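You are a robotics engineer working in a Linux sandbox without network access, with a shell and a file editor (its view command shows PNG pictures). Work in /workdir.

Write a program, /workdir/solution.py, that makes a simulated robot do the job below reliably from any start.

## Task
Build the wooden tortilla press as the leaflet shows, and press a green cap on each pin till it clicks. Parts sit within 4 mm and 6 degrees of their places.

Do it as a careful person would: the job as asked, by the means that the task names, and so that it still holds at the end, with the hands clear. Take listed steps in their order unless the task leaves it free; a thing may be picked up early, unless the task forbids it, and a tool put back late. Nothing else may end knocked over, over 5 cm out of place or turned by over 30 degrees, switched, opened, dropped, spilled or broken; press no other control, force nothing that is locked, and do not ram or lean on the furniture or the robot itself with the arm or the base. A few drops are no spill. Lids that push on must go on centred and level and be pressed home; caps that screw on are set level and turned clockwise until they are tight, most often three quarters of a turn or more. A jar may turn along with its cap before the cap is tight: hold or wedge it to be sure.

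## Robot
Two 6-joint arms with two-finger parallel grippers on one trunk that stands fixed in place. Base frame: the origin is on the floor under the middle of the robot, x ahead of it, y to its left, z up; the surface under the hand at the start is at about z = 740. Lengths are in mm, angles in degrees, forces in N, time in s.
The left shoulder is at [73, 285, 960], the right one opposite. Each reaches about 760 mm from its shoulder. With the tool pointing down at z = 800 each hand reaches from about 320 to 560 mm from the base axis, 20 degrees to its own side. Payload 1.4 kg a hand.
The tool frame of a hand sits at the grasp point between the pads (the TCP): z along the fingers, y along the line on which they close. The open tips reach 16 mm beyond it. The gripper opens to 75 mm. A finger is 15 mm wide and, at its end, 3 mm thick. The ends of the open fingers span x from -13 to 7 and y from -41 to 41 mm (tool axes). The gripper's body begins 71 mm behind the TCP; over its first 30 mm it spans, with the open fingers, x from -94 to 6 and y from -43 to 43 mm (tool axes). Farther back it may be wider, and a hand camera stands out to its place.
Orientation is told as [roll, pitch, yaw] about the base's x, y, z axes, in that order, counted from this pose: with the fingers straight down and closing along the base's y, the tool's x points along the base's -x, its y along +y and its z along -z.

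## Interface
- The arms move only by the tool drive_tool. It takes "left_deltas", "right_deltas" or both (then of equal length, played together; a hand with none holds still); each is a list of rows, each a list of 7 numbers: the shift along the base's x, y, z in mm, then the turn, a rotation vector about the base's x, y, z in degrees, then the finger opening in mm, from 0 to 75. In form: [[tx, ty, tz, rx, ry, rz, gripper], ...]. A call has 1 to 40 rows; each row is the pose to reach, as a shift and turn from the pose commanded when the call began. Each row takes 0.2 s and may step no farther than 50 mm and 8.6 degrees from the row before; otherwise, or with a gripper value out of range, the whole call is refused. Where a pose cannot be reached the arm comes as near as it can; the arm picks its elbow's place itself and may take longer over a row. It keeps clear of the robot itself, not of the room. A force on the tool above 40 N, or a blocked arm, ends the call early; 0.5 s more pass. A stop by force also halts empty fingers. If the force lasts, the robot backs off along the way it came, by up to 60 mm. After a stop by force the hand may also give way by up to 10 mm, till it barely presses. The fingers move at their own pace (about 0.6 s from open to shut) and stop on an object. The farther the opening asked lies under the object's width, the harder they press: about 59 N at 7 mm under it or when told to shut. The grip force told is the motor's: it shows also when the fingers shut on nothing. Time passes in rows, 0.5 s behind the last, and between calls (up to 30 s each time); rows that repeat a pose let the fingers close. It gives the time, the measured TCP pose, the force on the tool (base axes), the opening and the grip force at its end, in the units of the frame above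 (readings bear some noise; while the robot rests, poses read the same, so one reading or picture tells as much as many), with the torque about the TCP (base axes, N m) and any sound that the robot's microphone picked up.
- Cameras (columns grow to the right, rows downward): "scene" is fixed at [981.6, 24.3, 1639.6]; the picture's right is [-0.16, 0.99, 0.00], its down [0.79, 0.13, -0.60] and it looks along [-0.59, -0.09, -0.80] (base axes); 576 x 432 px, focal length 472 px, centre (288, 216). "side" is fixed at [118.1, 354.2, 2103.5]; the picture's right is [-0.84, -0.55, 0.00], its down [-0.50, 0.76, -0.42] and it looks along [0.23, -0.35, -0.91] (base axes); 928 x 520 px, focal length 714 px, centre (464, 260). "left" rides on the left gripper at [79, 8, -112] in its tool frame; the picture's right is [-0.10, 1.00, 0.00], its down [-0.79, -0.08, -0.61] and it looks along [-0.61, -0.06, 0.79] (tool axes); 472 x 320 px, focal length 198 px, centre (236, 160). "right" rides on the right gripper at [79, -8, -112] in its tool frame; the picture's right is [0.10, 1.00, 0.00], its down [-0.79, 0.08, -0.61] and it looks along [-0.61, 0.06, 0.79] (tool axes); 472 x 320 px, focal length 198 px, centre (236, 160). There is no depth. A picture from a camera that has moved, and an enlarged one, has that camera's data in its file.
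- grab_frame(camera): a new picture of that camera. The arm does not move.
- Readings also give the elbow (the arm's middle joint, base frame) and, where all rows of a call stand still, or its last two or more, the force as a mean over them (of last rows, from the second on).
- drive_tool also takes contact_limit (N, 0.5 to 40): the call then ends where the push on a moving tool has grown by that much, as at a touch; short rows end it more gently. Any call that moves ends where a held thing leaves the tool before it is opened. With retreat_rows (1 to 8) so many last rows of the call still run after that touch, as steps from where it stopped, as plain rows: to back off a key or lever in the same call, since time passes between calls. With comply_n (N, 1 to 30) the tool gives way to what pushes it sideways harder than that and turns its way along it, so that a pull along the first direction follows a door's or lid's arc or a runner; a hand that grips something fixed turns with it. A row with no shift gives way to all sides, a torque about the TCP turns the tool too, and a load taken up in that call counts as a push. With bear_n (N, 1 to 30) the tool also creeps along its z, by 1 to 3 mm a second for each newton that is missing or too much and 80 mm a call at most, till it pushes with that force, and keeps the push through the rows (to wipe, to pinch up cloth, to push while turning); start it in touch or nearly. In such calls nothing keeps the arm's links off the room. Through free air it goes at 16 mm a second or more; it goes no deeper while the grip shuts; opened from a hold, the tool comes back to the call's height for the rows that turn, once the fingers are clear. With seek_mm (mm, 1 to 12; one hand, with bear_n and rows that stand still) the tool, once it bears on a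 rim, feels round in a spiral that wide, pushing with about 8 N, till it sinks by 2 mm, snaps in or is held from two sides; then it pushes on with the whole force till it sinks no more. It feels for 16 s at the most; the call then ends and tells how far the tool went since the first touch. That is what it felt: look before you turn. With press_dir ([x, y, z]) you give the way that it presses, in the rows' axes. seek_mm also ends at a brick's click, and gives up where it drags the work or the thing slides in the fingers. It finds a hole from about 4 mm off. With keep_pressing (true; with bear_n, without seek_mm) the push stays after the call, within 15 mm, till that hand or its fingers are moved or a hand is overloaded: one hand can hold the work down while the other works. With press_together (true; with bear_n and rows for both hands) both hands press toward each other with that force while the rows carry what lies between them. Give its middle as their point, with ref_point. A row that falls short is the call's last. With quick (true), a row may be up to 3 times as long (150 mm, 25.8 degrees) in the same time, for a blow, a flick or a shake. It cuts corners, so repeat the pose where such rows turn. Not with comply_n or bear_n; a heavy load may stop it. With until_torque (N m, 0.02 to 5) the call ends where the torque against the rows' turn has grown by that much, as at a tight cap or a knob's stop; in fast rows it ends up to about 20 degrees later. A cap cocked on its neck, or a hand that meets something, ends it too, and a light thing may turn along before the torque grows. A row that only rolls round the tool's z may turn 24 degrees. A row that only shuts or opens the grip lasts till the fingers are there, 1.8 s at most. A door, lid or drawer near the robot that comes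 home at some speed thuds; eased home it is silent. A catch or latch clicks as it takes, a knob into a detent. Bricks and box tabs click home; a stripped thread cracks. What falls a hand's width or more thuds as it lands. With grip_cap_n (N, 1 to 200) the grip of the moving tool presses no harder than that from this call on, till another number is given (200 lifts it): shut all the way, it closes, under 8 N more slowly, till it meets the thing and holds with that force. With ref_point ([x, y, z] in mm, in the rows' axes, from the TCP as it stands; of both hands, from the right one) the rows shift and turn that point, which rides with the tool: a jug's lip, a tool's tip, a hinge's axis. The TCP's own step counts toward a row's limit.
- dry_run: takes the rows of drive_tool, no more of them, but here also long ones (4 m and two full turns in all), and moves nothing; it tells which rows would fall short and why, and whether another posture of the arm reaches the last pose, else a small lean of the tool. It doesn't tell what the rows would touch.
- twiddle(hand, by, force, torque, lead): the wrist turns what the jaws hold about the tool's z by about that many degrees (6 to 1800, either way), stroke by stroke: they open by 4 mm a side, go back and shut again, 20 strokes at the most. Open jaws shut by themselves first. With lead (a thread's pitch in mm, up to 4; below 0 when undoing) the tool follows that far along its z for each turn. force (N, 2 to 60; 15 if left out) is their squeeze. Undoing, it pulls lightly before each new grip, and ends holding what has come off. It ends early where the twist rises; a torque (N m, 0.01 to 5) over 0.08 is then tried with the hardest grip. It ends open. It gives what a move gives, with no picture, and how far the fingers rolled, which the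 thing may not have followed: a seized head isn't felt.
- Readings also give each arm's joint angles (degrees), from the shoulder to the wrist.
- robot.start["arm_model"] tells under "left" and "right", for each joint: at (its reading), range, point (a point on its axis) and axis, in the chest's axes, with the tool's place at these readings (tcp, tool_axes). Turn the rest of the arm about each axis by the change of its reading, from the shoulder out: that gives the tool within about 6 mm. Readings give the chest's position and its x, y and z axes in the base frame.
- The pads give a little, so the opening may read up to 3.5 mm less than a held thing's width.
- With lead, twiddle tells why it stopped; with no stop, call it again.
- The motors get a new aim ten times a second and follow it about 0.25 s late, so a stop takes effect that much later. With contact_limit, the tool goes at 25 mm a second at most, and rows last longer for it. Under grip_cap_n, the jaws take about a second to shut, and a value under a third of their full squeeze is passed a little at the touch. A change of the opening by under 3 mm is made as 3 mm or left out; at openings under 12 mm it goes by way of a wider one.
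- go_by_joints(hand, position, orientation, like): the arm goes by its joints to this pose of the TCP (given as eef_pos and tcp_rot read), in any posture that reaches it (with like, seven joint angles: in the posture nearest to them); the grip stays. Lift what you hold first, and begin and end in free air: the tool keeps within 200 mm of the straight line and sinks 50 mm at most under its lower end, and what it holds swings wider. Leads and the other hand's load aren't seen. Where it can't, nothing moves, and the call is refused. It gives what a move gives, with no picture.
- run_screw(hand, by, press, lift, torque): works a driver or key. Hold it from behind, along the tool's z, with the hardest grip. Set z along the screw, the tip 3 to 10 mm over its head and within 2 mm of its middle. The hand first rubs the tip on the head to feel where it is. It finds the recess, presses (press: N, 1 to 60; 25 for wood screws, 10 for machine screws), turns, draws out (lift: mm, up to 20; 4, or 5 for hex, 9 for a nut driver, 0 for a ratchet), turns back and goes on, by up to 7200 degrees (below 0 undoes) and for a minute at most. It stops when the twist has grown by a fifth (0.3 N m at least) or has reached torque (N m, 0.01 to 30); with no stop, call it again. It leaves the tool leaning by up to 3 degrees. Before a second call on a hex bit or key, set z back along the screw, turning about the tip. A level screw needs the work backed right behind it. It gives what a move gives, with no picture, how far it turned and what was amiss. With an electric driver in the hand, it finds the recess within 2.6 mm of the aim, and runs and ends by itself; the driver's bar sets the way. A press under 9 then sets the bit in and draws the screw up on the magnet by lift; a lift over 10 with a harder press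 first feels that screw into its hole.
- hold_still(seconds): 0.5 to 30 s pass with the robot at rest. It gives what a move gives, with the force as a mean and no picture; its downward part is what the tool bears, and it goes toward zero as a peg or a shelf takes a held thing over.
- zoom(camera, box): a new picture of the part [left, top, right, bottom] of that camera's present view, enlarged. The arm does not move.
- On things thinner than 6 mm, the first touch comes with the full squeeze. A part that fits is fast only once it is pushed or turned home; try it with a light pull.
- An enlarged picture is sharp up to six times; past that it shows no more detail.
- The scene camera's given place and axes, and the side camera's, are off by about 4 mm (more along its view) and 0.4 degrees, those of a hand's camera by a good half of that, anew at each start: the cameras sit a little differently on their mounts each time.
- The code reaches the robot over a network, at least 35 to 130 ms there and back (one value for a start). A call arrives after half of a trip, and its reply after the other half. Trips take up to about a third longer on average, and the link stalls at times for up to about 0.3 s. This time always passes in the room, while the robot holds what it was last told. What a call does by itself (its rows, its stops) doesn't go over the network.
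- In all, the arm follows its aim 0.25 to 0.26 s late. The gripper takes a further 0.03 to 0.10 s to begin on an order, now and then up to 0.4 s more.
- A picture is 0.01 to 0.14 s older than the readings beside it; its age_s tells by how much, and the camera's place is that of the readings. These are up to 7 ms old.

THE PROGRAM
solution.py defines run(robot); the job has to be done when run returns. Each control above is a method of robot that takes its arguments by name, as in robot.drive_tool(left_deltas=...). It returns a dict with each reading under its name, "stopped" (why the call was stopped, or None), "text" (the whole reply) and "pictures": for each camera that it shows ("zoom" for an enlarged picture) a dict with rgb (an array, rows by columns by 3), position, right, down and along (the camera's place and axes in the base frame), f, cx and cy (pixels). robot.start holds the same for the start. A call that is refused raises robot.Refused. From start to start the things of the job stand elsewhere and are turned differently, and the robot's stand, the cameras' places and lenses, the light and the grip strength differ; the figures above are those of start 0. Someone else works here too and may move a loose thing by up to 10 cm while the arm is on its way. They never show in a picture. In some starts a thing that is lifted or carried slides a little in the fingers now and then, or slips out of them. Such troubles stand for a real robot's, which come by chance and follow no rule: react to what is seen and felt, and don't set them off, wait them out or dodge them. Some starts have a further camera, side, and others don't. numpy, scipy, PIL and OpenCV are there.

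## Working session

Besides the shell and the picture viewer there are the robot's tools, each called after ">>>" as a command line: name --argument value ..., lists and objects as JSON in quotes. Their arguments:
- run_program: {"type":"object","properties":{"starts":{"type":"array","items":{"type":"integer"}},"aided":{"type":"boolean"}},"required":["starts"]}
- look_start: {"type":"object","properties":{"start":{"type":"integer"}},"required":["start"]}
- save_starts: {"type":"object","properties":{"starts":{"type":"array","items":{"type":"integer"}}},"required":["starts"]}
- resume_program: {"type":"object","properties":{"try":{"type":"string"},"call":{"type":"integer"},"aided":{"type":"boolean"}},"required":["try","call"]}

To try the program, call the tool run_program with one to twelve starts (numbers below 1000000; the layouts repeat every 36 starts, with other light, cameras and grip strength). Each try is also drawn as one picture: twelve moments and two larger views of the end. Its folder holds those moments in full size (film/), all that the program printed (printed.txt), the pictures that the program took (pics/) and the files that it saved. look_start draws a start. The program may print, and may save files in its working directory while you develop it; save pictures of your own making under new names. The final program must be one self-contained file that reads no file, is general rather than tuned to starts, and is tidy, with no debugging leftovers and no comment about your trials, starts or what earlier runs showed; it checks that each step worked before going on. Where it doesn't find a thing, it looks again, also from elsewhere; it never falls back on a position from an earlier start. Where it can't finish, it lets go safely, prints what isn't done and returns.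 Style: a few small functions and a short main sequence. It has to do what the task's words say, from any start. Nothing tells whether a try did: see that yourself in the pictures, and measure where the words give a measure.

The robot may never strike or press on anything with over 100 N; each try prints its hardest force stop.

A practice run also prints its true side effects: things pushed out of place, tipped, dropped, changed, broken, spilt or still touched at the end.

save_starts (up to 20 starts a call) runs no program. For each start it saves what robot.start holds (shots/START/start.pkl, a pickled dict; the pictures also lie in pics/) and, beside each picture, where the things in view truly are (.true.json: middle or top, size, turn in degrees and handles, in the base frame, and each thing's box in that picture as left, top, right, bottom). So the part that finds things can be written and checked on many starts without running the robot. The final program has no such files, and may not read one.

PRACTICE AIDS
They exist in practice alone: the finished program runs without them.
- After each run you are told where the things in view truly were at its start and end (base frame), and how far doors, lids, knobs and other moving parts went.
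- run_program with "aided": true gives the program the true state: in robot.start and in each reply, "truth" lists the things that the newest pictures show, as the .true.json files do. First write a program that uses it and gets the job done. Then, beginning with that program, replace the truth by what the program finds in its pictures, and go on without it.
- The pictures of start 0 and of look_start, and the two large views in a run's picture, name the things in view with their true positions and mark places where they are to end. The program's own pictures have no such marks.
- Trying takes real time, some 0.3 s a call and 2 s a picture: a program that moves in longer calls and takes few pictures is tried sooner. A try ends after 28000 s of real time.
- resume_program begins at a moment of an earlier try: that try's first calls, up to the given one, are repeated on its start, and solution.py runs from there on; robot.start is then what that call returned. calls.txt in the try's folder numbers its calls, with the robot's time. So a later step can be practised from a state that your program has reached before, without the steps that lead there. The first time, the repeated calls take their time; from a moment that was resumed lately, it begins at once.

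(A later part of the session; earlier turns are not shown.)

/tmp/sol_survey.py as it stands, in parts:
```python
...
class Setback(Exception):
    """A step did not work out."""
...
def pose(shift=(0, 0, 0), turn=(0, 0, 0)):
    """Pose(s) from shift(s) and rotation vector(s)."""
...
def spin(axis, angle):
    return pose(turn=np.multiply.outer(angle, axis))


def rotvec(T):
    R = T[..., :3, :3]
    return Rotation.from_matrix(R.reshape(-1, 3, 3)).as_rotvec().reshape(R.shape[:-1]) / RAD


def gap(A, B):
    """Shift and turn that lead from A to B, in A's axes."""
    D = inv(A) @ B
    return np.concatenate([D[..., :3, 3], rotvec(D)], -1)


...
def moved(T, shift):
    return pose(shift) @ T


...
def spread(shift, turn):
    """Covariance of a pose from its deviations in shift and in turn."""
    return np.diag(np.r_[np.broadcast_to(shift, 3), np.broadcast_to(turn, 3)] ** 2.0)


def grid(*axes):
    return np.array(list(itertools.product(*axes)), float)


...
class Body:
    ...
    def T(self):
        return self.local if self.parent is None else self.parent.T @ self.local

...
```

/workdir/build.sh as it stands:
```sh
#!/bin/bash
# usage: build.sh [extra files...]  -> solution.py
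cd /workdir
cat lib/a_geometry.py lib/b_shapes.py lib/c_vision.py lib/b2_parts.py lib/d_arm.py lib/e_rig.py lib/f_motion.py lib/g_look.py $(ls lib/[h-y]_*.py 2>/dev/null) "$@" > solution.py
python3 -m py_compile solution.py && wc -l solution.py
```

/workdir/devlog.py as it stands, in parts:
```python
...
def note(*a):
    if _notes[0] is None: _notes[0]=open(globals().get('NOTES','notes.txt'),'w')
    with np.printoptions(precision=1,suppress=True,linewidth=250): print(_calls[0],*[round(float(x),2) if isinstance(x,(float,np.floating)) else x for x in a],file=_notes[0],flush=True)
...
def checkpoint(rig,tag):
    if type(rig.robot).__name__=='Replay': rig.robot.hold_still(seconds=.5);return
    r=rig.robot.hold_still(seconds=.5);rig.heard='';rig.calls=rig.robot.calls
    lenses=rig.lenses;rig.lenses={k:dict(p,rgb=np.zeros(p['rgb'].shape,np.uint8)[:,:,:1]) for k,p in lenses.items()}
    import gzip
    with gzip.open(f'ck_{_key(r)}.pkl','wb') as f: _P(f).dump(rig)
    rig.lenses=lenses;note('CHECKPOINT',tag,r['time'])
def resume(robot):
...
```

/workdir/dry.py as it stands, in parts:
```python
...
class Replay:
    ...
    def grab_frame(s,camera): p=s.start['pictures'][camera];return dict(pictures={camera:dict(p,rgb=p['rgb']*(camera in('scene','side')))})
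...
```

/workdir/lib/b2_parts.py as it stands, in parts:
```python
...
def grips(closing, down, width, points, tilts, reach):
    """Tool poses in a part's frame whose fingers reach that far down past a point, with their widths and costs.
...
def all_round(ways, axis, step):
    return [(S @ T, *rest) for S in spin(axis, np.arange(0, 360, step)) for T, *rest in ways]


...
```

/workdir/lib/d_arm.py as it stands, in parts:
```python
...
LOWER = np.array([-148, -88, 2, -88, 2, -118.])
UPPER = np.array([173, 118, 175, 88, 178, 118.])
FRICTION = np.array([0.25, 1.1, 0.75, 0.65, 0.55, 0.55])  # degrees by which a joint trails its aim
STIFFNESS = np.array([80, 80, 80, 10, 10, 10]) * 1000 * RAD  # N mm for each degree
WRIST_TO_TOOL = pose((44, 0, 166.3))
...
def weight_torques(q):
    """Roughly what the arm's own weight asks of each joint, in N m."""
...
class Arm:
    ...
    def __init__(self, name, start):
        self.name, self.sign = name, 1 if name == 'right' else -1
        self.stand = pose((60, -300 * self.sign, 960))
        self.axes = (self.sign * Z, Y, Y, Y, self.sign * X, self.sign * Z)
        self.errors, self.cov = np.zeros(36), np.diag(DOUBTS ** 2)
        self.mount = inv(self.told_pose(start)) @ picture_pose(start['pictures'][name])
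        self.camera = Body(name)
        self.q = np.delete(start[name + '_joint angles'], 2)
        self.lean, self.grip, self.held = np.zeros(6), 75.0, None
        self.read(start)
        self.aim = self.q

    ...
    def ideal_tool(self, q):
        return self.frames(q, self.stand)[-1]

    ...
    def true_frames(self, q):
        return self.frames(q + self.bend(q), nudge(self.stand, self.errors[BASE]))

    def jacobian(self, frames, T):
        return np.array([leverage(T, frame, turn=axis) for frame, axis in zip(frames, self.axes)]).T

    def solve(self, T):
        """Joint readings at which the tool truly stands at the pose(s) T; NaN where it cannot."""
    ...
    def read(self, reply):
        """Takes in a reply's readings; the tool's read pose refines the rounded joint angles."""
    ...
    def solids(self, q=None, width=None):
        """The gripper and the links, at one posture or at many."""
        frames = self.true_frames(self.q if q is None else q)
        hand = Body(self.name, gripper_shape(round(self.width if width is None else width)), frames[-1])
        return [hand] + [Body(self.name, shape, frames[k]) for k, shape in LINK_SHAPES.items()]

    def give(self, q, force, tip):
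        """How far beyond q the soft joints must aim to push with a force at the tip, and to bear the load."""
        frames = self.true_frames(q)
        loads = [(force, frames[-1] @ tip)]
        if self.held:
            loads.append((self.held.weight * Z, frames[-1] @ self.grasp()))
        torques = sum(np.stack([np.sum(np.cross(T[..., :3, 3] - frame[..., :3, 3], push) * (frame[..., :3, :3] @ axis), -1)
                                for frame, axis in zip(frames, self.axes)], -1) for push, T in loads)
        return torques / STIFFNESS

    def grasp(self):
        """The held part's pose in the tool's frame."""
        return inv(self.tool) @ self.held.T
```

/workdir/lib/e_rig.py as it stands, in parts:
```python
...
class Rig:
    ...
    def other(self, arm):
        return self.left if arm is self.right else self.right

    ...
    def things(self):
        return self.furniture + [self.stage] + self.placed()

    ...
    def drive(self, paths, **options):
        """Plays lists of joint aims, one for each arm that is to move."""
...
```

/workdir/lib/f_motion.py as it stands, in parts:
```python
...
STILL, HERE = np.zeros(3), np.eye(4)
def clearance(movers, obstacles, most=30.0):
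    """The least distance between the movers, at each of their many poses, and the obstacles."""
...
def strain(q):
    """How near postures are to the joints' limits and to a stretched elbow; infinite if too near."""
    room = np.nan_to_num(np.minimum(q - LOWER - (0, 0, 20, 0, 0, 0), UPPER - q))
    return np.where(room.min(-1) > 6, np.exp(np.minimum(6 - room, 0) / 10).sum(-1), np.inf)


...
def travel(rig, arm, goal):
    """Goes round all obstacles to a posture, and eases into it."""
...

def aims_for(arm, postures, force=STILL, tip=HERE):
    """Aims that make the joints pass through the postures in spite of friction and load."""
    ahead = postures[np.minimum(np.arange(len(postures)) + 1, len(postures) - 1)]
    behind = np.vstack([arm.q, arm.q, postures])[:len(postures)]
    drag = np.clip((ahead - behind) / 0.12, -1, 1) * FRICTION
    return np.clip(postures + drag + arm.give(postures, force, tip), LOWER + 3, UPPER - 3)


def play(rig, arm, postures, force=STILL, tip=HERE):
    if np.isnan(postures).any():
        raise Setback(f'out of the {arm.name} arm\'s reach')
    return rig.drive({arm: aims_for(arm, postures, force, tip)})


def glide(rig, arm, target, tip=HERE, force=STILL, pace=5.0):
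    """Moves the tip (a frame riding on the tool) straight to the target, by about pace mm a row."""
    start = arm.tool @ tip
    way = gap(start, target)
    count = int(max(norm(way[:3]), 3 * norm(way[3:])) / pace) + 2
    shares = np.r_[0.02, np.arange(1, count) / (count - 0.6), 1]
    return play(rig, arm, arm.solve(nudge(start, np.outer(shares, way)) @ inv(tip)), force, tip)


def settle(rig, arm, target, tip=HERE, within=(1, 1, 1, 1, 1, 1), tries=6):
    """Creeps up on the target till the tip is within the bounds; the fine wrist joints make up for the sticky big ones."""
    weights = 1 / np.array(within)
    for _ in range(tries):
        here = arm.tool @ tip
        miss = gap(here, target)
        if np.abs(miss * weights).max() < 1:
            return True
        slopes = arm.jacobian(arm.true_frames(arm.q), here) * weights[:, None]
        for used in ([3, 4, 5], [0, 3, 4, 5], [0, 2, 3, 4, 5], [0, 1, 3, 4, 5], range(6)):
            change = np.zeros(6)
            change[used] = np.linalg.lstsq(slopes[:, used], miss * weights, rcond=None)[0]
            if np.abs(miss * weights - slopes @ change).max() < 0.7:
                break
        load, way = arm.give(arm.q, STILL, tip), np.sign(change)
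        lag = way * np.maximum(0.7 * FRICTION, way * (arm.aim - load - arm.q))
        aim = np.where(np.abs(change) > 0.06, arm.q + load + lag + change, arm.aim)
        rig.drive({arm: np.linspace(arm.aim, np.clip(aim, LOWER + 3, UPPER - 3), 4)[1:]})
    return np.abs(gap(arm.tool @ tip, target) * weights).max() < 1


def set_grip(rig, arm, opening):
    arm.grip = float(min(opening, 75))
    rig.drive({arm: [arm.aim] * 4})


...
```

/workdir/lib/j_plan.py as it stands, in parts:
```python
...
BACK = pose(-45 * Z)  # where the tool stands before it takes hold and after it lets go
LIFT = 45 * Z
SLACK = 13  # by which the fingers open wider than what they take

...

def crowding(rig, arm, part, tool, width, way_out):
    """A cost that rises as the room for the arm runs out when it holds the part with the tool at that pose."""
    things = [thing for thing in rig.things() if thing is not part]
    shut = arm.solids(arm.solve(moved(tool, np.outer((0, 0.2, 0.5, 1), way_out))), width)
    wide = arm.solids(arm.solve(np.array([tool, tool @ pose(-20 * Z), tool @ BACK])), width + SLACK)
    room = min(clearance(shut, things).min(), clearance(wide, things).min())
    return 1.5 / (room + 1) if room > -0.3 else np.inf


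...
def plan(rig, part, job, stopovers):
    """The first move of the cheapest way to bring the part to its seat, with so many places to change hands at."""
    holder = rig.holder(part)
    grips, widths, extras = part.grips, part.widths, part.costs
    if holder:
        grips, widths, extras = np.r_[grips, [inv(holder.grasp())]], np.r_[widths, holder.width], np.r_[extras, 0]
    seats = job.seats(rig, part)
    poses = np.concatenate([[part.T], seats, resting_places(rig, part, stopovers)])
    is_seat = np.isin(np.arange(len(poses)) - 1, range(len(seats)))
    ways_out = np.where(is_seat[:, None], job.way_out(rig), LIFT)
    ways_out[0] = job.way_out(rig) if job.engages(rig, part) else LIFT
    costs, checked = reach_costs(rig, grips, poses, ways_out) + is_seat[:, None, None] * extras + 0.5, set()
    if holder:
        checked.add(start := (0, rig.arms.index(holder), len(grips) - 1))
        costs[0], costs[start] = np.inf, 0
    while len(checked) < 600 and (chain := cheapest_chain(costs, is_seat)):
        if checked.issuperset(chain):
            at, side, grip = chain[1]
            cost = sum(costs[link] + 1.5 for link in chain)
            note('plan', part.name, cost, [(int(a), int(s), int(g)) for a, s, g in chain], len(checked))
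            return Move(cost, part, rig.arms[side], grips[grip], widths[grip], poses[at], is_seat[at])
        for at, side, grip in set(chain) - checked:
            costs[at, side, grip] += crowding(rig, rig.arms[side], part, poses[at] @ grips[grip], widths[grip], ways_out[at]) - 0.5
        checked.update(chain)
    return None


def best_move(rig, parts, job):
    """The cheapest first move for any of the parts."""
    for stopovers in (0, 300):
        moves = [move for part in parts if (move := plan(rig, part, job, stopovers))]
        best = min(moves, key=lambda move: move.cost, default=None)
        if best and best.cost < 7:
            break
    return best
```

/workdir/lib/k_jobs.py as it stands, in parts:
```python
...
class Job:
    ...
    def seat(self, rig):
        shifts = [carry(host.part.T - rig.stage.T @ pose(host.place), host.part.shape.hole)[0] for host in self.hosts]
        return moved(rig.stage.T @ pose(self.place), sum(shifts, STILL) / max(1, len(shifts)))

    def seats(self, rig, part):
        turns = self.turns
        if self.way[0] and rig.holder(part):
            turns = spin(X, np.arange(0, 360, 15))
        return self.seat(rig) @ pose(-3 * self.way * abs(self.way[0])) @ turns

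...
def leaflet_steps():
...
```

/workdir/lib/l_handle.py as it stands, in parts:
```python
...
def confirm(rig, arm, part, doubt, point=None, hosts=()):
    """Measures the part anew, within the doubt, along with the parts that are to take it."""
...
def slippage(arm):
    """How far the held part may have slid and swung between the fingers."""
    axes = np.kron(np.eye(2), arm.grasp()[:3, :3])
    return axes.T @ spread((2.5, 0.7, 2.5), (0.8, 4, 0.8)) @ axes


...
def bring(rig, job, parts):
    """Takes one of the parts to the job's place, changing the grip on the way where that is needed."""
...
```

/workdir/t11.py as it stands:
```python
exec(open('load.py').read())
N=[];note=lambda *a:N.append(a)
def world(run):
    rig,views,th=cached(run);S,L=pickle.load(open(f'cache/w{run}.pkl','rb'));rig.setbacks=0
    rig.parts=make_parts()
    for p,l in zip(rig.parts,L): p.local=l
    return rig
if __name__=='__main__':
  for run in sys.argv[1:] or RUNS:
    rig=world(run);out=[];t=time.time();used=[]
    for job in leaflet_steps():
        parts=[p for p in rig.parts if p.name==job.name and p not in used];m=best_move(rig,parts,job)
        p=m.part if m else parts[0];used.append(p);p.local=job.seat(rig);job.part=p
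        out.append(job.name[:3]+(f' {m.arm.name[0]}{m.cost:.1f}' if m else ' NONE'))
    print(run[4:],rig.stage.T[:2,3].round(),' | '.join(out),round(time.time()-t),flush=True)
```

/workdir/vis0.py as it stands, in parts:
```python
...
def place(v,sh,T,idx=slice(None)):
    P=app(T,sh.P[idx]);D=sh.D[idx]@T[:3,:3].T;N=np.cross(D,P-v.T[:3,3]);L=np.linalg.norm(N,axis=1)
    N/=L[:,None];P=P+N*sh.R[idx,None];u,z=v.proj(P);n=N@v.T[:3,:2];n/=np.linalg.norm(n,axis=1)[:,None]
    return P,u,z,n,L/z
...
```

>>> resume_program --try "017_start40" --call 97

```text
start 40: the program ran to its end; ended at 193 s after 61 calls; force stops 0; side effects: none; picture: runs/020_start40/film.png
truly, at the start (base frame, mm): short post middle [453.0, -222.0, 789.0], turned -161.0 degrees; short post middle [266.0, 117.0, 789.0], turned 48.0 degrees; tall post middle [606.0, 5.0, 790.0], turned 2.0 degrees; tall post middle [413.0, -237.0, 802.0], turned -94.0 degrees; press lid middle [477.0, 440.0, 775.0], turned -90.0 degrees; press lever middle [337.0, 226.0, 764.0], turned -90.0 degrees; hinge pin middle [435.0, -55.0, 762.0], turned -90.0 degrees; hinge pin middle [435.0, -125.0, 762.0], turned -90.0 degrees; pin cap middle [336.0, -55.0, 762.0], turned -90.0 degrees; pin cap middle [336.0, -125.0, 762.0], turned -90.0 degrees; folded teal t-shirt middle [413.0, -418.0, 771.0], turned -89.0 degrees; folded white t-shirt middle [411.0, -415.0, 750.0], turned -91.0 degrees; tortilla press work board middle [427.0, 155.0, 753.0], turned -90.0 degrees; press bed middle [492.0, 155.0, 766.0], turned -90.0 degrees; yellow t-shirt middle [660.0, -401.0, 768.0], its own corners (two of the hem, then the upper outer ends) [[597.0, -383.0, 742.0], [625.0, -470.0, 742.0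], [656.0, -497.0, 741.0], [616.0, -319.0, 741.0]], the middle of its top edge [760.0, -422.0, 742.0], 20% lying open
truly, at the end (base frame, mm): short post middle [453.0, -222.0, 789.0], turned -161.0 degrees; short post middle [266.0, 117.0, 789.0], turned 48.0 degrees; tall post middle [606.0, 5.0, 790.0], turned 2.0 degrees; tall post middle [514.0, 43.0, 806.0], turned -90.0 degrees; press lid middle [477.0, 440.0, 775.0], turned -90.0 degrees; press lever middle [337.0, 226.0, 764.0], turned -90.0 degrees; hinge pin middle [435.0, -55.0, 762.0], turned -90.0 degrees; hinge pin middle [435.0, -125.0, 762.0], turned -90.0 degrees; pin cap middle [336.0, -55.0, 762.0], turned -90.0 degrees; pin cap middle [336.0, -125.0, 762.0], turned -90.0 degrees; press bed middle [492.0, 155.0, 766.0], turned -90.0 degrees; tortilla press work board middle [427.0, 155.0, 753.0], turned -90.0 degrees; leaflet middle [773.0, 264.0, 873.0], turned -97.0 degrees
```

```bash
cd /workdir; cut -d' ' -f2- runs/020_start40/notes.txt
```

```text
 0.21  0.28 -0.00 -0.31 -0.01  0.09  |   0.34  1.15 -0.20 -0.79 -0.53  0.81
 0.45  0.29 -0.01 -0.30 -0.02  0.69  |   0.27  1.48  0.15 -0.45 -0.17  0.56
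 0.47  0.78  0.01 -0.31 -0.01  0.89  |   0.43  1.35  0.49 -0.09  0.17  0.72
 0.70  1.14  0.10 -0.29  0.03  1.28  |   0.37  1.34  0.74  0.24  0.48  0.67
 0.79  1.15  0.91 -0.28  0.06  1.53  |   0.34  1.45  0.05  0.35  0.57  0.54
 0.84  1.18  0.92 -0.26  0.15  1.62  |   0.35  1.54  0.17  0.45  0.60  0.57
 0.86  1.47  0.96 -0.23  0.11  1.78  |   0.39  1.37  0.25  0.54  0.76  0.53
 0.89  1.71  0.97 -0.21  0.15  1.96  |   0.42  1.25  0.35  0.64  0.84  0.47
 0.99  1.75  0.97 -0.12  0.36  2.01  |   0.38  1.33  0.48  0.67  0.75  0.54
 1.00  1.77  0.97 -0.09  0.36  1.99  |   0.43  1.43  0.59  0.76  0.86  0.68
 1.05  2.12  0.97  0.30  0.47  2.03  |   0.44  1.20  0.71  0.49  0.88  0.77
 1.07  2.30  1.01  0.81  0.47  2.08  |   0.48  1.14  0.79  0.10  1.00  0.83
 1.13  2.30  1.10  0.92  0.58  2.13  |   0.49  1.26  0.82  0.11  1.01  0.91
 1.30  2.38  1.38  0.91  1.04  2.51  |   0.37  1.30  0.66  0.24  0.67  0.64
 1.31  2.34  1.78  0.92  1.17  2.74  |   0.42  1.46  0.39  0.35  0.66  0.53
 1.34  2.47  1.87  0.90  1.16  2.94  |   0.45  1.45  0.41  0.49  0.79  0.46
 1.45  2.58  1.90  0.92  1.34  2.99  |   0.40  1.46  0.50  0.59  0.72  0.52
 1.60  2.87  2.12  1.03  1.50  3.12  |   0.31  1.29  0.40  0.60  0.68  0.51
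 1.59  3.01  2.09  1.18  1.57  3.18  |   0.38  1.27  0.55  0.57  0.74  0.57
 1.62  3.06  2.09  1.20  1.76  3.18  |   0.41  1.34  0.68  0.67  0.67  0.69
 1.75  3.39  2.11  1.52  1.83  3.32  |   0.34  1.13  0.77  0.46  0.72  0.67
 1.80  3.41  2.22  1.51  1.97  3.28  |   0.35  1.23  0.78  0.60  0.70  0.83
 1.89  3.57  2.22  1.73  2.06  3.42  |   0.32  1.18  0.90  0.50  0.72  0.82
 2.02  3.63  2.48  1.77  2.26  3.91  |   0.25  1.25  0.77  0.58  0.65  0.45
 2.06  3.62  3.29  1.78  2.38  4.08  |   0.27  1.38  0.07  0.69  0.65  0.40
 2.13  3.85  3.25  1.98  2.53  4.12  |   0.26  1.27  0.23  0.61  0.62  0.48
 2.20  3.96  3.28  2.19  2.57  4.17  |   0.25  1.28  0.32  0.52  0.70  0.54
 2.25  4.05  3.38  2.42  2.68  4.23  |   0.26  1.31  0.34  0.41  0.71  0.60
 2.25  4.25  3.38  2.49  2.66  4.21  |   0.32  1.23  0.47  0.46  0.84  0.75
 2.29  4.55  3.37  2.70  2.76  4.28  |   0.35  1.05  0.60  0.37  0.87  0.80
 2.26  4.56  3.38  2.79  2.75  4.32  |   0.20  0.69  0.23 -0.07  0.53  0.41
 2.15  4.55  3.36  2.79  2.75  4.32  |   0.13  0.35 -0.09 -0.42  0.18  0.05
 2.08  4.52  3.38  2.76  2.75  4.27  |   0.03  0.03 -0.47 -0.74 -0.18 -0.25
 1.99  4.44  3.41  2.55  2.74  4.21  |  -0.06 -0.24 -0.85 -0.88 -0.52 -0.54
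 1.94  4.46  3.15  2.58  2.72  3.81  |  -0.07 -0.38 -0.71 -1.03 -0.61 -0.25
 1.93  4.45  3.15  2.23  2.64  3.71  |  -0.12 -0.50 -0.83 -0.80 -0.65 -0.27
 1.91  4.45  3.13  2.25  2.47  3.72  |  -0.15 -0.62 -0.93 -0.94 -0.60 -0.41
 1.90  4.47  3.09  2.00  2.48  3.68  |  -0.21 -0.75 -1.00 -0.81 -0.73 -0.49
 1.84  4.45  2.70  2.02  2.15  3.30  |  -0.21 -0.85 -0.74 -0.95 -0.52 -0.23
 1.84  4.44  2.63  1.91  2.14  3.23  |  -0.27 -0.96 -0.79 -0.96 -0.64 -0.28
 1.80  4.38  2.52  1.91  2.13  3.19  |  -0.29 -1.02 -0.80 -1.08 -0.74 -0.35
 1.78  4.37  1.99  1.89  2.09  3.18  |  -0.33 -1.14 -0.38 -1.18 -0.83 -0.46
 1.71  4.37  1.95  1.73  2.03  3.12  |  -0.32 -1.25 -0.47 -1.14 -0.89 -0.52
 1.57  4.37  1.92  1.72  1.85  2.67  |  -0.24 -1.38 -0.55 -1.25 -0.82 -0.19
 1.56  4.38  1.69  1.38  1.67  2.61  |  -0.29 -1.50 -0.45 -1.03 -0.77 -0.25
 1.54  4.35  1.69  1.29  1.64  2.60  |  -0.33 -1.60 -0.56 -1.06 -0.86 -0.36
 1.52  4.29  1.71  1.01  1.44  2.58  |  -0.37 -1.65 -0.71 -0.90 -0.77 -0.47
 1.44  4.29  1.29  1.00  1.41  2.50  |  -0.35 -1.77 -0.41 -1.01 -0.87 -0.51
 1.43  4.26  1.29  0.99  1.43  2.48  |  -0.40 -1.86 -0.52 -1.12 -1.00 -0.61
 1.24  4.08  1.30  0.61  1.24  2.50  |  -0.26 -1.80 -0.65 -0.86 -0.93 -0.75
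 1.15  4.09  1.20  0.58  1.15  1.98  |  -0.24 -1.93 -0.67 -0.95 -0.96 -0.35
 1.13  3.78  1.12  0.39  1.05  1.86  |  -0.28 -1.74 -0.71 -0.88 -0.98 -0.34
 0.91  3.70  1.13  0.23  0.66  1.89  |  -0.12 -1.78 -0.84 -0.84 -0.71 -0.50
 0.92  3.68  0.72  0.23  0.60  1.49  |  -0.19 -1.88 -0.56 -0.96 -0.77 -0.22
 0.87  3.67  0.71  0.21  0.31  1.39  |  -0.20 -1.99 -0.67 -1.06 -0.61 -0.24
 0.82  3.59  0.68  0.18  0.20  1.41  |  -0.20 -2.04 -0.75 -1.15 -0.61 -0.37
 0.81  3.44  0.58 -0.23  0.19  1.38  |  -0.26 -2.00 -0.77 -0.86 -0.73 -0.47
 0.73  3.38 -0.17 -0.29  0.14  1.38  |  -0.24 -2.06 -0.15 -0.92 -0.80 -0.59
 0.60  3.32 -0.18 -0.30 -0.11  0.99  |  -0.17 -2.13 -0.26 -1.04 -0.66 -0.31
 0.58  3.07 -0.19 -0.27 -0.11  1.00  |  -0.20 -1.99 -0.37 -1.18 -0.78 -0.45
```

```bash
cd /workdir; cat > t16.py <<'EOF'
exec(open('t11.py').read().split("if __name__")[0])
rig=world('015_start40');rig.furniture=rig.furniture[:1];rig.parts=rig.parts[1:]
for a in rig.arms: a.errors*=0
def options(arm,seat,grips,force,width,part):
    tools=(seat@spin(X,np.arange(0,360,15))[:,None]@np.array([g[0] for g in grips])).reshape(-1,4,4);q=arm.solve(tools);ok=np.isfinite(strain(q)+strain(arm.solve(tools@pose(-25*Z))))
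    q,tools=q[ok],tools[ok]
    if not len(q): return None
    tip=inv(tools)@seat;g=arm.give(q,force*28,tip);ok=(np.minimum(q+g-LOWER-(0,0,12,0,0,0),UPPER-q-g).min(1)>2)&(clearance(arm.solids(q,width),[t for t in rig.things() if t is not part])>.5)
    if not ok.any(): return None
    q,g,tools=q[ok],g[ok],tools[ok];d=norm((arm.ideal_tool(q+g)-tools)[:,:3,3],axis=1);k=d.argmin();return f'{d[k]:3.0f}mm z{tools[k,:3,2].round(1)} g{np.abs(g[k]).max():.0f}'
for bed in[(442,-45),(442,205),(492,-45),(492,155),(542,-95),(542,55)]:
    S=rig.stage.local=pose((*bed,752));rig.furniture[0].local=S;jobs=leaflet_steps();used=[]
    for j in jobs:
        j.part=[p for p in rig.parts if p.name==j.name and p not in used][0];used.append(j.part);j.part.local=j.seat(rig)
    for j in jobs[8:]:
        pin=j.hosts[0].part;print(bed,j.place[1])
        for a in rig.arms:
            print('    ',a.name,'cap',options(a,j.seat(rig),grips(Y,-Z,20,[3*X,8*X],range(-45,46,15),7.5),-X,26,j.part),'   back',options(a,pin.T,grips(Y,X,20,[-44*X],range(-60,61,10),13),X,26,pin))
EOF
python3 t16.py
```

```text
(442, -45) 112
     left cap 115mm z[ 0.  -0.9 -0.5] g25    back  71mm z[ 0.9  0.4 -0.4] g13
     right cap 158mm z[ 0.   0.7 -0.7] g27    back  65mm z[ 0.9 -0.3 -0.2] g7
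(442, -45) -112
     left cap 160mm z[ 0.  -0.9 -0.5] g22    back  86mm z[ 1. -0.  0.] g9
     right cap  74mm z[ 0.   1.  -0.3] g19    back  47mm z[ 0.8 -0.6 -0.2] g11
(442, 205) 112
     left cap 102mm z[ 0.3 -0.8 -0.5] g24    back  75mm z[ 0.5 -0.8 -0.2] g16
     right cap None    back 178mm z[ 0.8  0.5 -0.5] g12
(442, 205) -112
     left cap  80mm z[ 0.  -1.  -0.3] g19    back  51mm z[ 1.   0.1 -0.1] g6
     right cap 136mm z[ 0.   1.  -0.3] g25    back  67mm z[ 1. -0. -0.] g8
(492, -45) 112
     left cap  85mm z[ 0.  -1.  -0.3] g18    back  81mm z[ 0.9  0.4 -0.4] g15
     right cap 191mm z[ 0.3  0.5 -0.8] g31    back  70mm z[ 0.9 -0.3 -0.2] g8
(492, -45) -112
     left cap 192mm z[ 0.3 -0.7 -0.7] g24    back  91mm z[ 1. -0.  0.] g9
     right cap 111mm z[ 0.3  0.8 -0.5] g25    back  58mm z[ 0.8 -0.6 -0.2] g11
(492, 155) 112
     left cap  68mm z[ 0.3 -0.9 -0.2] g19    back 104mm z[ 0.5 -0.8 -0.2] g16
     right cap None    back 168mm z[ 0.8  0.5 -0.5] g12
(492, 155) -112
     left cap 109mm z[ 0.  -0.9 -0.5] g25    back  52mm z[ 1.   0.2 -0. ] g11
     right cap 128mm z[ 0.   0.9 -0.5] g23    back  58mm z[ 1. -0. -0.] g7
(542, -95) 112
     left cap 130mm z[ 0.3 -0.9 -0.2] g25    back  88mm z[ 0.9  0.4 -0.4] g15
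     right cap None    back  64mm z[ 0.9 -0.5 -0.1] g9
(542, -95) -112
     left cap None    back 116mm z[ 1.  -0.2  0. ] g10
     right cap  64mm z[ 0.3  0.9 -0.2] g18    back  86mm z[ 0.9 -0.5 -0.1] g17
(542, 55) 112
     left cap 107mm z[ 0.3 -0.8 -0.5] g25    back 112mm z[ 0.9  0.4 -0.4] g17
     right cap None    back 157mm z[ 0.9 -0.  -0.5] g16
(542, 55) -112
     left cap 170mm z[ 0.3 -0.7 -0.7] g28    back  66mm z[ 1. -0.  0.] g7
     right cap 129mm z[ 0.3  0.8 -0.5] g24    back  52mm z[ 0.8 -0.6 -0.2] g12
```

```bash
cd /workdir; python3 - <<'EOF'
s=open('lib/d_arm.py').read()
s=s.replace('''FRICTION = np.array([0.25, 1.1, 0.75, 0.65, 0.55, 0.55])  # degrees by which a joint trails its aim
''','''FRICTION = np.array([0.28, 0.45, 0.3, 0.65, 0.68, 0.5])  # degrees by which a joint trails its aim
LOAD_FRICTION = np.array([0, 0.085, 0.07, 0.15, 0.15, 0])  # and by how many more for each N m
JUMP = np.array([0.06, 0.15, 0.25, 0.18, 0.15, 0.18])  # degrees by which a sticking joint misses a short step
''')
s=s.replace("self.lean, self.grip, self.held = np.zeros(6), 75.0, None","self.lean, self.drags, self.grip, self.held = np.zeros(6), np.zeros((2, 6)), 75.0, None")
s=s.replace('''    def give(self''','''    def lag(self, q, way):
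        """By how much the joints trail their aims when they go that way, from -1 to 1."""
        learnt = self.drags[0] * (1 - way) / 2 + self.drags[1] * (1 + way) / 2
        return way * (FRICTION + LOAD_FRICTION * np.abs(weight_torques(q))) + learnt

    def give(self''')
open('lib/d_arm.py','w').write(s)
s=open('lib/f_motion.py').read()
a=s.index('def aims_for');b=s.index('def glide')
s=s[:a]+'''def aims_for(arm, postures, force=STILL, tip=HERE):
    """Aims that make the joints pass through the postures in spite of friction and load."""
    ahead = postures[np.minimum(np.arange(len(postures)) + 1, len(postures) - 1)]
    behind = np.vstack([arm.q, arm.q, postures])[:len(postures)]
    lags = arm.lag(postures, np.clip((ahead - behind) / 0.12, -1, 1))
    return np.clip(postures + lags + arm.give(postures, force, tip), LOWER + 3, UPPER - 3)


def play(rig, arm, postures, force=STILL, tip=HERE):
    """Goes through the postures, and learns from the last stretch how far the joints trail."""
    if np.isnan(postures).any():
        raise Setback(f'out of the {arm.name} arm\\'s reach')
    stretch = postures[-1] - np.vstack([arm.q, postures])[-6:][0]
    reply = rig.drive({arm: aims_for(arm, postures, force, tip)})
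    arm.drags += 0.25 * np.clip(postures[-1] - arm.q, -0.6, 0.6) * (np.outer((-1, 1), stretch) > 2)
    return reply


'''+s[b:]
a=s.index('def settle');b=s.index('def set_grip')
s=s[:a]+'''def creep(rig, arm, target, tip, within, force=STILL):
    """A short step toward the target, by those of the sticky joints that are likeliest to bring the tip within the bounds."""
    here, within = arm.tool @ tip, np.array(within)
    miss, slopes = gap(here, target) / within, arm.jacobian(arm.true_frames(arm.q), here) / within[:, None]
    used = grid(*[(0, 1)] * 6)[1:]
    changes = np.linalg.pinv(slopes * used[:, None]) @ miss * used
    scatter = used * JUMP * norm(slopes, axis=0) * np.where(changes * arm.lean < 0, 1.5, 1)
    change = changes[np.argmin(norm(miss - changes @ slopes.T, axis=1) ** 2 + norm(scatter, axis=1) ** 2)]
    way, rest = np.sign(change), arm.q + arm.give(arm.q, STILL, tip)
    lag = np.where(way * (arm.aim - rest - arm.lag(arm.q, way)) > 0, arm.aim - rest, arm.lag(arm.q, way))
    lag = np.clip(lag, arm.lag(arm.q, -1) - 0.6, arm.lag(arm.q, 1) + 0.6)
    aim = np.clip(arm.q + arm.give(arm.q, force, tip) + lag + change, LOWER + 3, UPPER - 3)
    rig.drive({arm: aim - np.outer((0.8, 0.5, 0.25, 0), change)})


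def settle(rig, arm, target, tip=HERE, within=(1, 1, 1, 1, 1, 1), tries=7):
    """Creeps up on the target till the tip is within the bounds."""
    for _ in range(tries):
        if (np.abs(gap(arm.tool @ tip, target)) < within).all():
            return True
        creep(rig, arm, target, tip, within)
    return False


'''+s[b:]
open('lib/f_motion.py','w').write(s)
s=open('lib/j_plan.py').read()
s=s.replace('''def crowding(''','''def push_costs(arm, tools, point, force):
    """How far the soft joints must aim beyond each tool pose to push with the force at the point; infinite if too far."""
    q, costs = arm.solve(tools), np.full(tools.shape[:-2], np.inf)
    reached = np.isfinite(strain(q))
    if reached.any():
        aims = q[reached] + arm.give(q[reached], force, inv(tools[reached]) @ pose(point))
        possible = np.minimum(aims - LOWER - (0, 0, 15, 0, 0, 0), UPPER - aims).min(-1) > 3
        costs[reached] = np.where(possible, norm((arm.ideal_tool(aims) - tools[reached])[:, :3, 3], axis=1) / 50, np.inf)
    return costs


def crowding(''')
s=s.replace('''    if holder:
        checked.add''','''    if job.name == 'cap':
        for side, arm in enumerate(rig.arms):
            costs[is_seat, side] += push_costs(arm, seats[:, None] @ grips, seats[0, :3, 3], HARDEST_PUSH * job.way)
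    if holder:
        checked.add''')
s=s.replace("SLACK = 13 ","HARDEST_PUSH = 28\nSLACK = 13 ")
s=s.replace("if best and best.cost < 7:","if best and best.cost < 7 + 2 * (job.name == 'cap'):")
open('lib/j_plan.py','w').write(s)
s=open('devlog.py').read()
s=s.replace("    jobs=leaflet_steps()\n","    for a in rig.arms: a.__dict__.setdefault('drags',np.zeros((2,6)))\n    jobs=leaflet_steps()\n")
open('devlog.py','w').write(s)
EOF
cat > lib/m_cap.py <<'EOF'
# ---------------------------------------------------------------- the caps

def brace(rig, arm, job):
    """Takes the job's pin by its head from the front, and slides it home."""
    pin, ways = job.part, all_round(grips(Y, X, 20, [-44 * X], range(-60, 61, 10), 12), X, 45)
    way, holds = rig.stage.T[:3, 0], np.array([grip for grip, _, _ in ways])
    tools = pin.T @ holds
    costs = push_costs(arm, tools, pin.T[:3, 3], HARDEST_PUSH * way) + strain(arm.solve(tools)) + strain(arm.solve(tools @ BACK))
    for k in np.argsort(costs)[:np.isfinite(costs).sum()]:
        solids = arm.solids(arm.solve(np.array([tools[k], tools[k] @ BACK])), 20 + SLACK)
        if crowding(rig, arm, pin, tools[k], 20, STILL) < 1 and clearance(solids, rig.other(arm).solids()).min() > 25:
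            break
    else:
        raise Setback('no way to back the pin')
    arm.grip = 20.0 + SLACK
    note('brace', arm.name, costs[k], tools[k][:3, 2], tools[k][:3, 1], arm.solve(tools[k]))
    travel(rig, arm, arm.solve(tools[k] @ BACK))
    confirm(rig, arm, pin, spread(1.5, 1.5))
    glide(rig, arm, pin.T @ holds[k] @ pose(-18 * Z))
    settle(rig, arm, pin.T @ holds[k] @ pose(-18 * Z), within=(1.5, 1.5, 2, 2, 2, 2))
    glide(rig, arm, pin.T @ holds[k], pace=3)
    settle(rig, arm, pin.T @ holds[k], within=(1.5, 1, 1.5, 2, 2, 2))
    set_grip(rig, arm, 0)
    note('  width', arm.width, gap(pin.T @ holds[k], arm.tool))
    tip = inv(arm.tool) @ pin.T
    glide(rig, arm, moved(pin.T, way * (3 - job.miss(rig, pin)[0])), tip, pace=2)
    pin.local = arm.tool @ tip
    return tip


EOF
cat > xf.py <<'EOF'
def tr(rig,tag):
    r=rig.robot.grab_frame(camera='scene');note(tag,[(t['name'][-3:],t['centre']) for t in r.get('truth',[]) if ('pin' in t['name'] and t['centre'][2]>770) or 'bed' in t['name']])
def extra(r): return [l for l in r['text'].split('\n') if not l.startswith(('left_','right_','chest','time')) and 'joints allow' not in l]
def run(robot):
    rig=resume(robot);job=rig.jobs[9];pin=job.hosts[0].part
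    move=bring(rig,job,[p for p in rig.parts if p.name=='cap']);arm,part=move.arm,move.part;turn=pose(turn=rotvec(inv(job.seat(rig))@move.target));other=rig.other(arm)
    way,lead=-X,pose(job.lead);G=lambda:job.seat(rig)@turn@lead
    goal=lambda left:moved(G(),-left*way);tip=lambda:arm.grasp()@lead
    travel(rig,arm,arm.solve(goal(26)@inv(tip())));ptip=brace(rig,other,job.hosts[0]);tr(rig,'braced')
    confirm(rig,arm,part,slippage(arm),goal(14)[:3,3],[pin])
    glide(rig,arm,goal(17),tip(),pace=3);confirm(rig,arm,part,slippage(arm)/9,goal(14)[:3,3],[pin])
    W=(1.8,.6,.6,1.5,1.5,1.5);note(settle(rig,arm,goal(17),tip(),W),arm.name,arm.q,arm.tool[:3,2],(part.T@lead-G())[:3,3])
    for left in(10,5,0):
        creep(rig,arm,goal(left),tip(),W);note(left,(part.T@lead-G())[:3,3],(other.tool@ptip-pin.T)[:3,3]);tr(rig,'  ')
    rig.x=(arm,other,part,pin,ptip,G(),lead);checkpoint(rig,'cap on')
    P=other.tool@ptip
    for F in list(range(2,30,2))+[20,10,4,0]:
        left=(part.T@lead-G())[0,3];q1=arm.solve(goal(left)@inv(tip()));q2=other.solve(P@inv(ptip));rig.heard=''
        aims={arm:q1+arm.give(q1,-F*X,tip()),other:q2+other.give(q2,(F+1)*X,ptip)}
        r=rig.drive({a:np.linspace(a.aim,t,4)[1:] for a,t in aims.items()})
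        note(F,gap(G(),part.T@lead),gap(P,other.tool@ptip),r[arm.name+'_force'],r[other.name+'_force'],extra(r))
        if F%8==0: tr(rig,'   ')
    checkpoint(rig,'pressed')
EOF
./build.sh xf.py devlog.py
```

```text
1514 solution.py
```

>>> resume_program --try "017_start40" --call 400 --aided true

```text
start 40: the program ran to its end; ended at 578 s after 70 calls; force stops 0; side effects: tp pin0 is still touched; tp cap1 is still touched; picture: runs/021_start40/film.png
truly, at the start (base frame, mm): short post middle [453.0, -222.0, 789.0], turned -161.0 degrees; short post middle [266.0, 117.0, 789.0], turned 48.0 degrees; tall post middle [606.0, 5.0, 790.0], turned 2.0 degrees; tall post middle [413.0, -237.0, 802.0], turned -94.0 degrees; press lid middle [477.0, 440.0, 775.0], turned -90.0 degrees; press lever middle [337.0, 226.0, 764.0], turned -90.0 degrees; hinge pin middle [435.0, -55.0, 762.0], turned -90.0 degrees; hinge pin middle [435.0, -125.0, 762.0], turned -90.0 degrees; pin cap middle [336.0, -55.0, 762.0], turned -90.0 degrees; pin cap middle [336.0, -125.0, 762.0], turned -90.0 degrees; folded teal t-shirt middle [413.0, -418.0, 771.0], turned -89.0 degrees; folded white t-shirt middle [411.0, -415.0, 750.0], turned -91.0 degrees; tortilla press work board middle [427.0, 155.0, 753.0], turned -90.0 degrees; press bed middle [492.0, 155.0, 766.0], turned -90.0 degrees; yellow t-shirt middle [660.0, -401.0, 768.0], its own corners (two of the hem, then the upper outer ends) [[597.0, -383.0, 742.0], [625.0, -470.0, 742.0], [656.0, -497.0, 741.0], [616.0, -319.0, 741.0]], the middle of its top edge [760.0, -422.0, 742.0], 20% lying open
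truly, at the end (base frame, mm): short post middle [470.0, 266.0, 793.0], turned -90.0 degrees; short post middle [514.0, 266.0, 793.0], turned 90.0 degrees; tall post middle [470.0, 42.0, 807.0], turned 90.0 degrees; tall post middle [514.0, 41.0, 807.0], turned -90.0 degrees; press lid middle [492.0, 177.0, 803.0], turned -90.0 degrees; press lever middle [493.0, 164.0, 838.0], turned -90.0 degrees; hinge pin middle [491.0, 40.0, 839.0], turned -91.0 degrees; hinge pin middle [491.0, 266.0, 812.0], turned -90.0 degrees; pin cap middle [337.0, -55.0, 762.0], turned -90.0 degrees; pin cap middle [532.0, 39.0, 840.0], turned -88.0 degrees; tortilla press work board middle [427.0, 155.0, 753.0], turned -90.0 degrees; press bed middle [492.0, 155.0, 766.0], turned -90.0 degrees; leaflet middle [773.0, 264.0, 873.0], turned -97.0 degrees
```

```bash
cd /workdir; sed 's/  */ /g' runs/021_start40/notes.txt | cut -c1-400
```

```text
400 plan cap 6.78 [(0, 0, 3), (14, 0, 3)] 6
400 plan cap 6.77 [(0, 1, 3), (4, 1, 3)] 10
405 confirm cap 0.86 221 [-0.1 0.4 -0.9 1. -0.4 -0.3] [0.1 0.2 0.3 0.8 0.4 0.4]
406 arrive [ 0.8 -0.9 0.4 0.4 0.1 -0. ]
407 width 19.6
410 confirm cap 0.88 173 [ 0.7 0.4 -0.8 0.4 1.1 0.5] [0.3 0.1 0.4 0.7 0.5 0.4]
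410 plan cap 6.65 [(0, 1, 224), (5, 1, 224)] 2
411 brace left 1.93 [ 1. 0.1 -0.1] [0. 0.8 0.6] [ 53.9 44.3 126.7 -67. 148.4 -25.1]
416 confirm pin 0.88 216 [-0. -0. -0.2 -4. -0. 0. ] [0.1 0.2 0.2 0.7 0.2 0.3]
422 width 19.4 [-0.4 -0.7 -0.6 0.1 -0.3 0.6]
424 braced [('pin', [493.0, 42.0, 838.0]), ('pin', [491.0, 266.0, 812.0]), ('cap', [553.0, 38.0, 834.0]), ('bed', [492.0, 155.0, 766.0])]
428 confirm cap 0.87 229 [-0.8 -0.2 1.3 0.2 -0.7 -0.7] [0.1 0.1 0.2 0.6 0.4 0.4]
433 confirm cap 0.86 209 [ 0.1 0. -0.2 -0.2 0.1 0.1] [0.1 0.1 0.1 0.5 0.5 0.3]
440 False right [19.8 74.5 42.1 27.3 31.7 39.8] [-0. 0.9 -0.4] [16.9 -0.4 0.3]
441 10 [11.5 -1.7 0.9] [ 0.8 0.1 -0.2]
442 [('pin', [493.0, 41.0, 839.0]), ('pin', [491.0, 266.0, 812.0]), ('cap', [545.0, 40.0, 841.0]), ('bed', [492.0, 155.0, 766.0])]
443 5 [10.2 -1. -1. ] [ 0.8 0. -0.3]
444 [('pin', [493.0, 41.0, 838.0]), ('pin', [491.0, 266.0, 812.0]), ('cap', [543.0, 40.0, 838.0]), ('bed', [492.0, 155.0, 766.0])]
445 0 [ 2.6 -0.5 -1.2] [ 0.7 -0. -0.5]
446 [('pin', [493.0, 41.0, 838.0]), ('pin', [491.0, 266.0, 812.0]), ('cap', [536.0, 40.0, 838.0]), ('bed', [492.0, 155.0, 766.0])]
447 CHECKPOINT cap on 554.2
448 2 [ 2.8 -1.2 -1.4 0.5 0.8 0.3] [-0. 0.8 0.9 0. -0.2 0.3] [10.7, 2.7, -0.7] [-3.3, 1.4, 1.1] []
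449 4 [ 2. -1.1 -2.1 0.9 0.5 0.4] [ 0.1 0.9 1.1 -0.1 -0.2 0.3] [4.0, 0.2, -0.7] [-4.9, 1.1, -0.4] []
450 6 [ 0.9 -0.9 -2.2 1. 0.5 0.2] [ 0.4 1.2 1.4 -0. -0.3 0.3] [8.0, 1.9, -0.9] [-7.9, 1.2, 1.2] []
451 8 [-0.3 -0.9 -2.4 0.9 0.7 -0. ] [ 0.5 1.4 1.5 -0.1 -0.3 0.3] [11.3, 1.0, -0.8] [-9.3, 0.9, 0.8] []
452 [('pin', [493.0, 42.0, 838.0]), ('pin', [491.0, 266.0, 812.0]), ('cap', [536.0, 41.0, 837.0]), ('bed', [492.0, 155.0, 766.0])]
453 10 [-0.7 -0.4 -3. 1.1 0.7 0.2] [ 0.8 1.4 1.7 -0.1 -0.3 0.3] [13.6, 2.0, -1.6] [-10.4, 1.1, -0.6] []
454 12 [-1.6 -0.1 -3.1 1.2 0.6 0.4] [ 0.9 1.5 1.7 -0.1 -0.3 0.3] [9.2, 0.2, -1.8] [-12.8, 0.8, 1.0] []
455 14 [-2.8 0.7 -3.1 1.3 0.6 0.3] [ 0.9 1.6 1.8 -0.2 -0.4 0.3] [18.9, 2.3, -1.1] [-14.3, 2.6, 1.4] ['heard: snap']
456 16 [-4.5 0.7 -3.4 1.4 0.6 0.2] [ 0.3 1.3 1.9 -0.2 -0.4 0.4] [22.1, 2.7, -0.4] [-17.1, 1.3, -0.2] []
457 [('pin', [492.0, 41.0, 838.0]), ('pin', [491.0, 266.0, 812.0]), ('cap', [533.0, 40.0, 838.0]), ('bed', [492.0, 155.0, 766.0])]
458 18 [-5.1 1. -3.4 1.5 0.6 0.2] [ 0.5 1.5 2.2 -0.2 -0.5 0.4] [23.9, 2.9, -1.2] [-19.4, 1.1, -0.8] []
459 20 [-5.8 1.5 -3.4 1.5 0.6 0.3] [ 0.5 1.6 2.3 -0.2 -0.5 0.4] [19.7, 1.2, -2.2] [-20.2, 1.5, -0.6] []
460 22 [-6.6 1.9 -3.3 1.5 0.5 0.5] [ 0.7 1.5 2.5 -0.3 -0.6 0.4] [18.3, 0.6, -3.1] [-23.2, 1.1, 1.5] []
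461 24 [-7.2 2.4 -3.5 1.5 0.6 0.5] [ 0.7 1.7 2.6 -0.4 -0.6 0.4] [27.7, 3.5, -1.5] [-24.2, 1.7, 0.3] []
462 [('pin', [491.0, 40.0, 838.0]), ('pin', [491.0, 266.0, 812.0]), ('cap', [533.0, 39.0, 839.0]), ('bed', [492.0, 155.0, 766.0])]
463 26 [-8.6 2. -3.9 1.6 0.6 0.3] [ 0.8 1.9 2.8 -0.4 -0.7 0.5] [29.3, 2.8, -1.8] [-26.8, 2.5, 0.4] []
464 28 [-9.6 2.5 -4. 1.7 0.6 0.5] [ 1. 2.1 3. -0.5 -0.7 0.6] [27.4, 2.5, -0.8] [-27.1, 1.1, 0.5] []
465 20 [-7.5 2.5 -2.8 1.7 -0.2 0.8] [ 0.4 1.7 2. -0.3 -0.5 0.5] [26.4, 2.9, -1.6] [-21.9, 2.3, 0.2] []
466 10 [-5.5 0.3 -0.9 0.5 -0.6 0.7] [-0.8 0.6 1.1 -0.3 -0.3 0.4] [3.3, 0.5, -1.9] [-11.7, 1.7, 0.6] []
467 4 [-3. -0.3 0.1 0.2 -1.1 1. ] [-1.4 0.1 0.7 -0.2 -0.3 0.5] [-3.0, -0.8, -1.4] [-5.4, 0.4, 0.6] []
468 0 [-1.3 0.5 1.5 -0.4 -0.9 0.6] [-1.7 -0.1 0.5 -0.2 -0.2 0.5] [-7.3, -1.5, -1.5] [-2.2, 1.1, 0.0] []
469 [('pin', [491.0, 40.0, 839.0]), ('pin', [491.0, 266.0, 812.0]), ('cap', [532.0, 39.0, 840.0]), ('bed', [492.0, 155.0, 766.0])]
470 CHECKPOINT pressed 577.7
```

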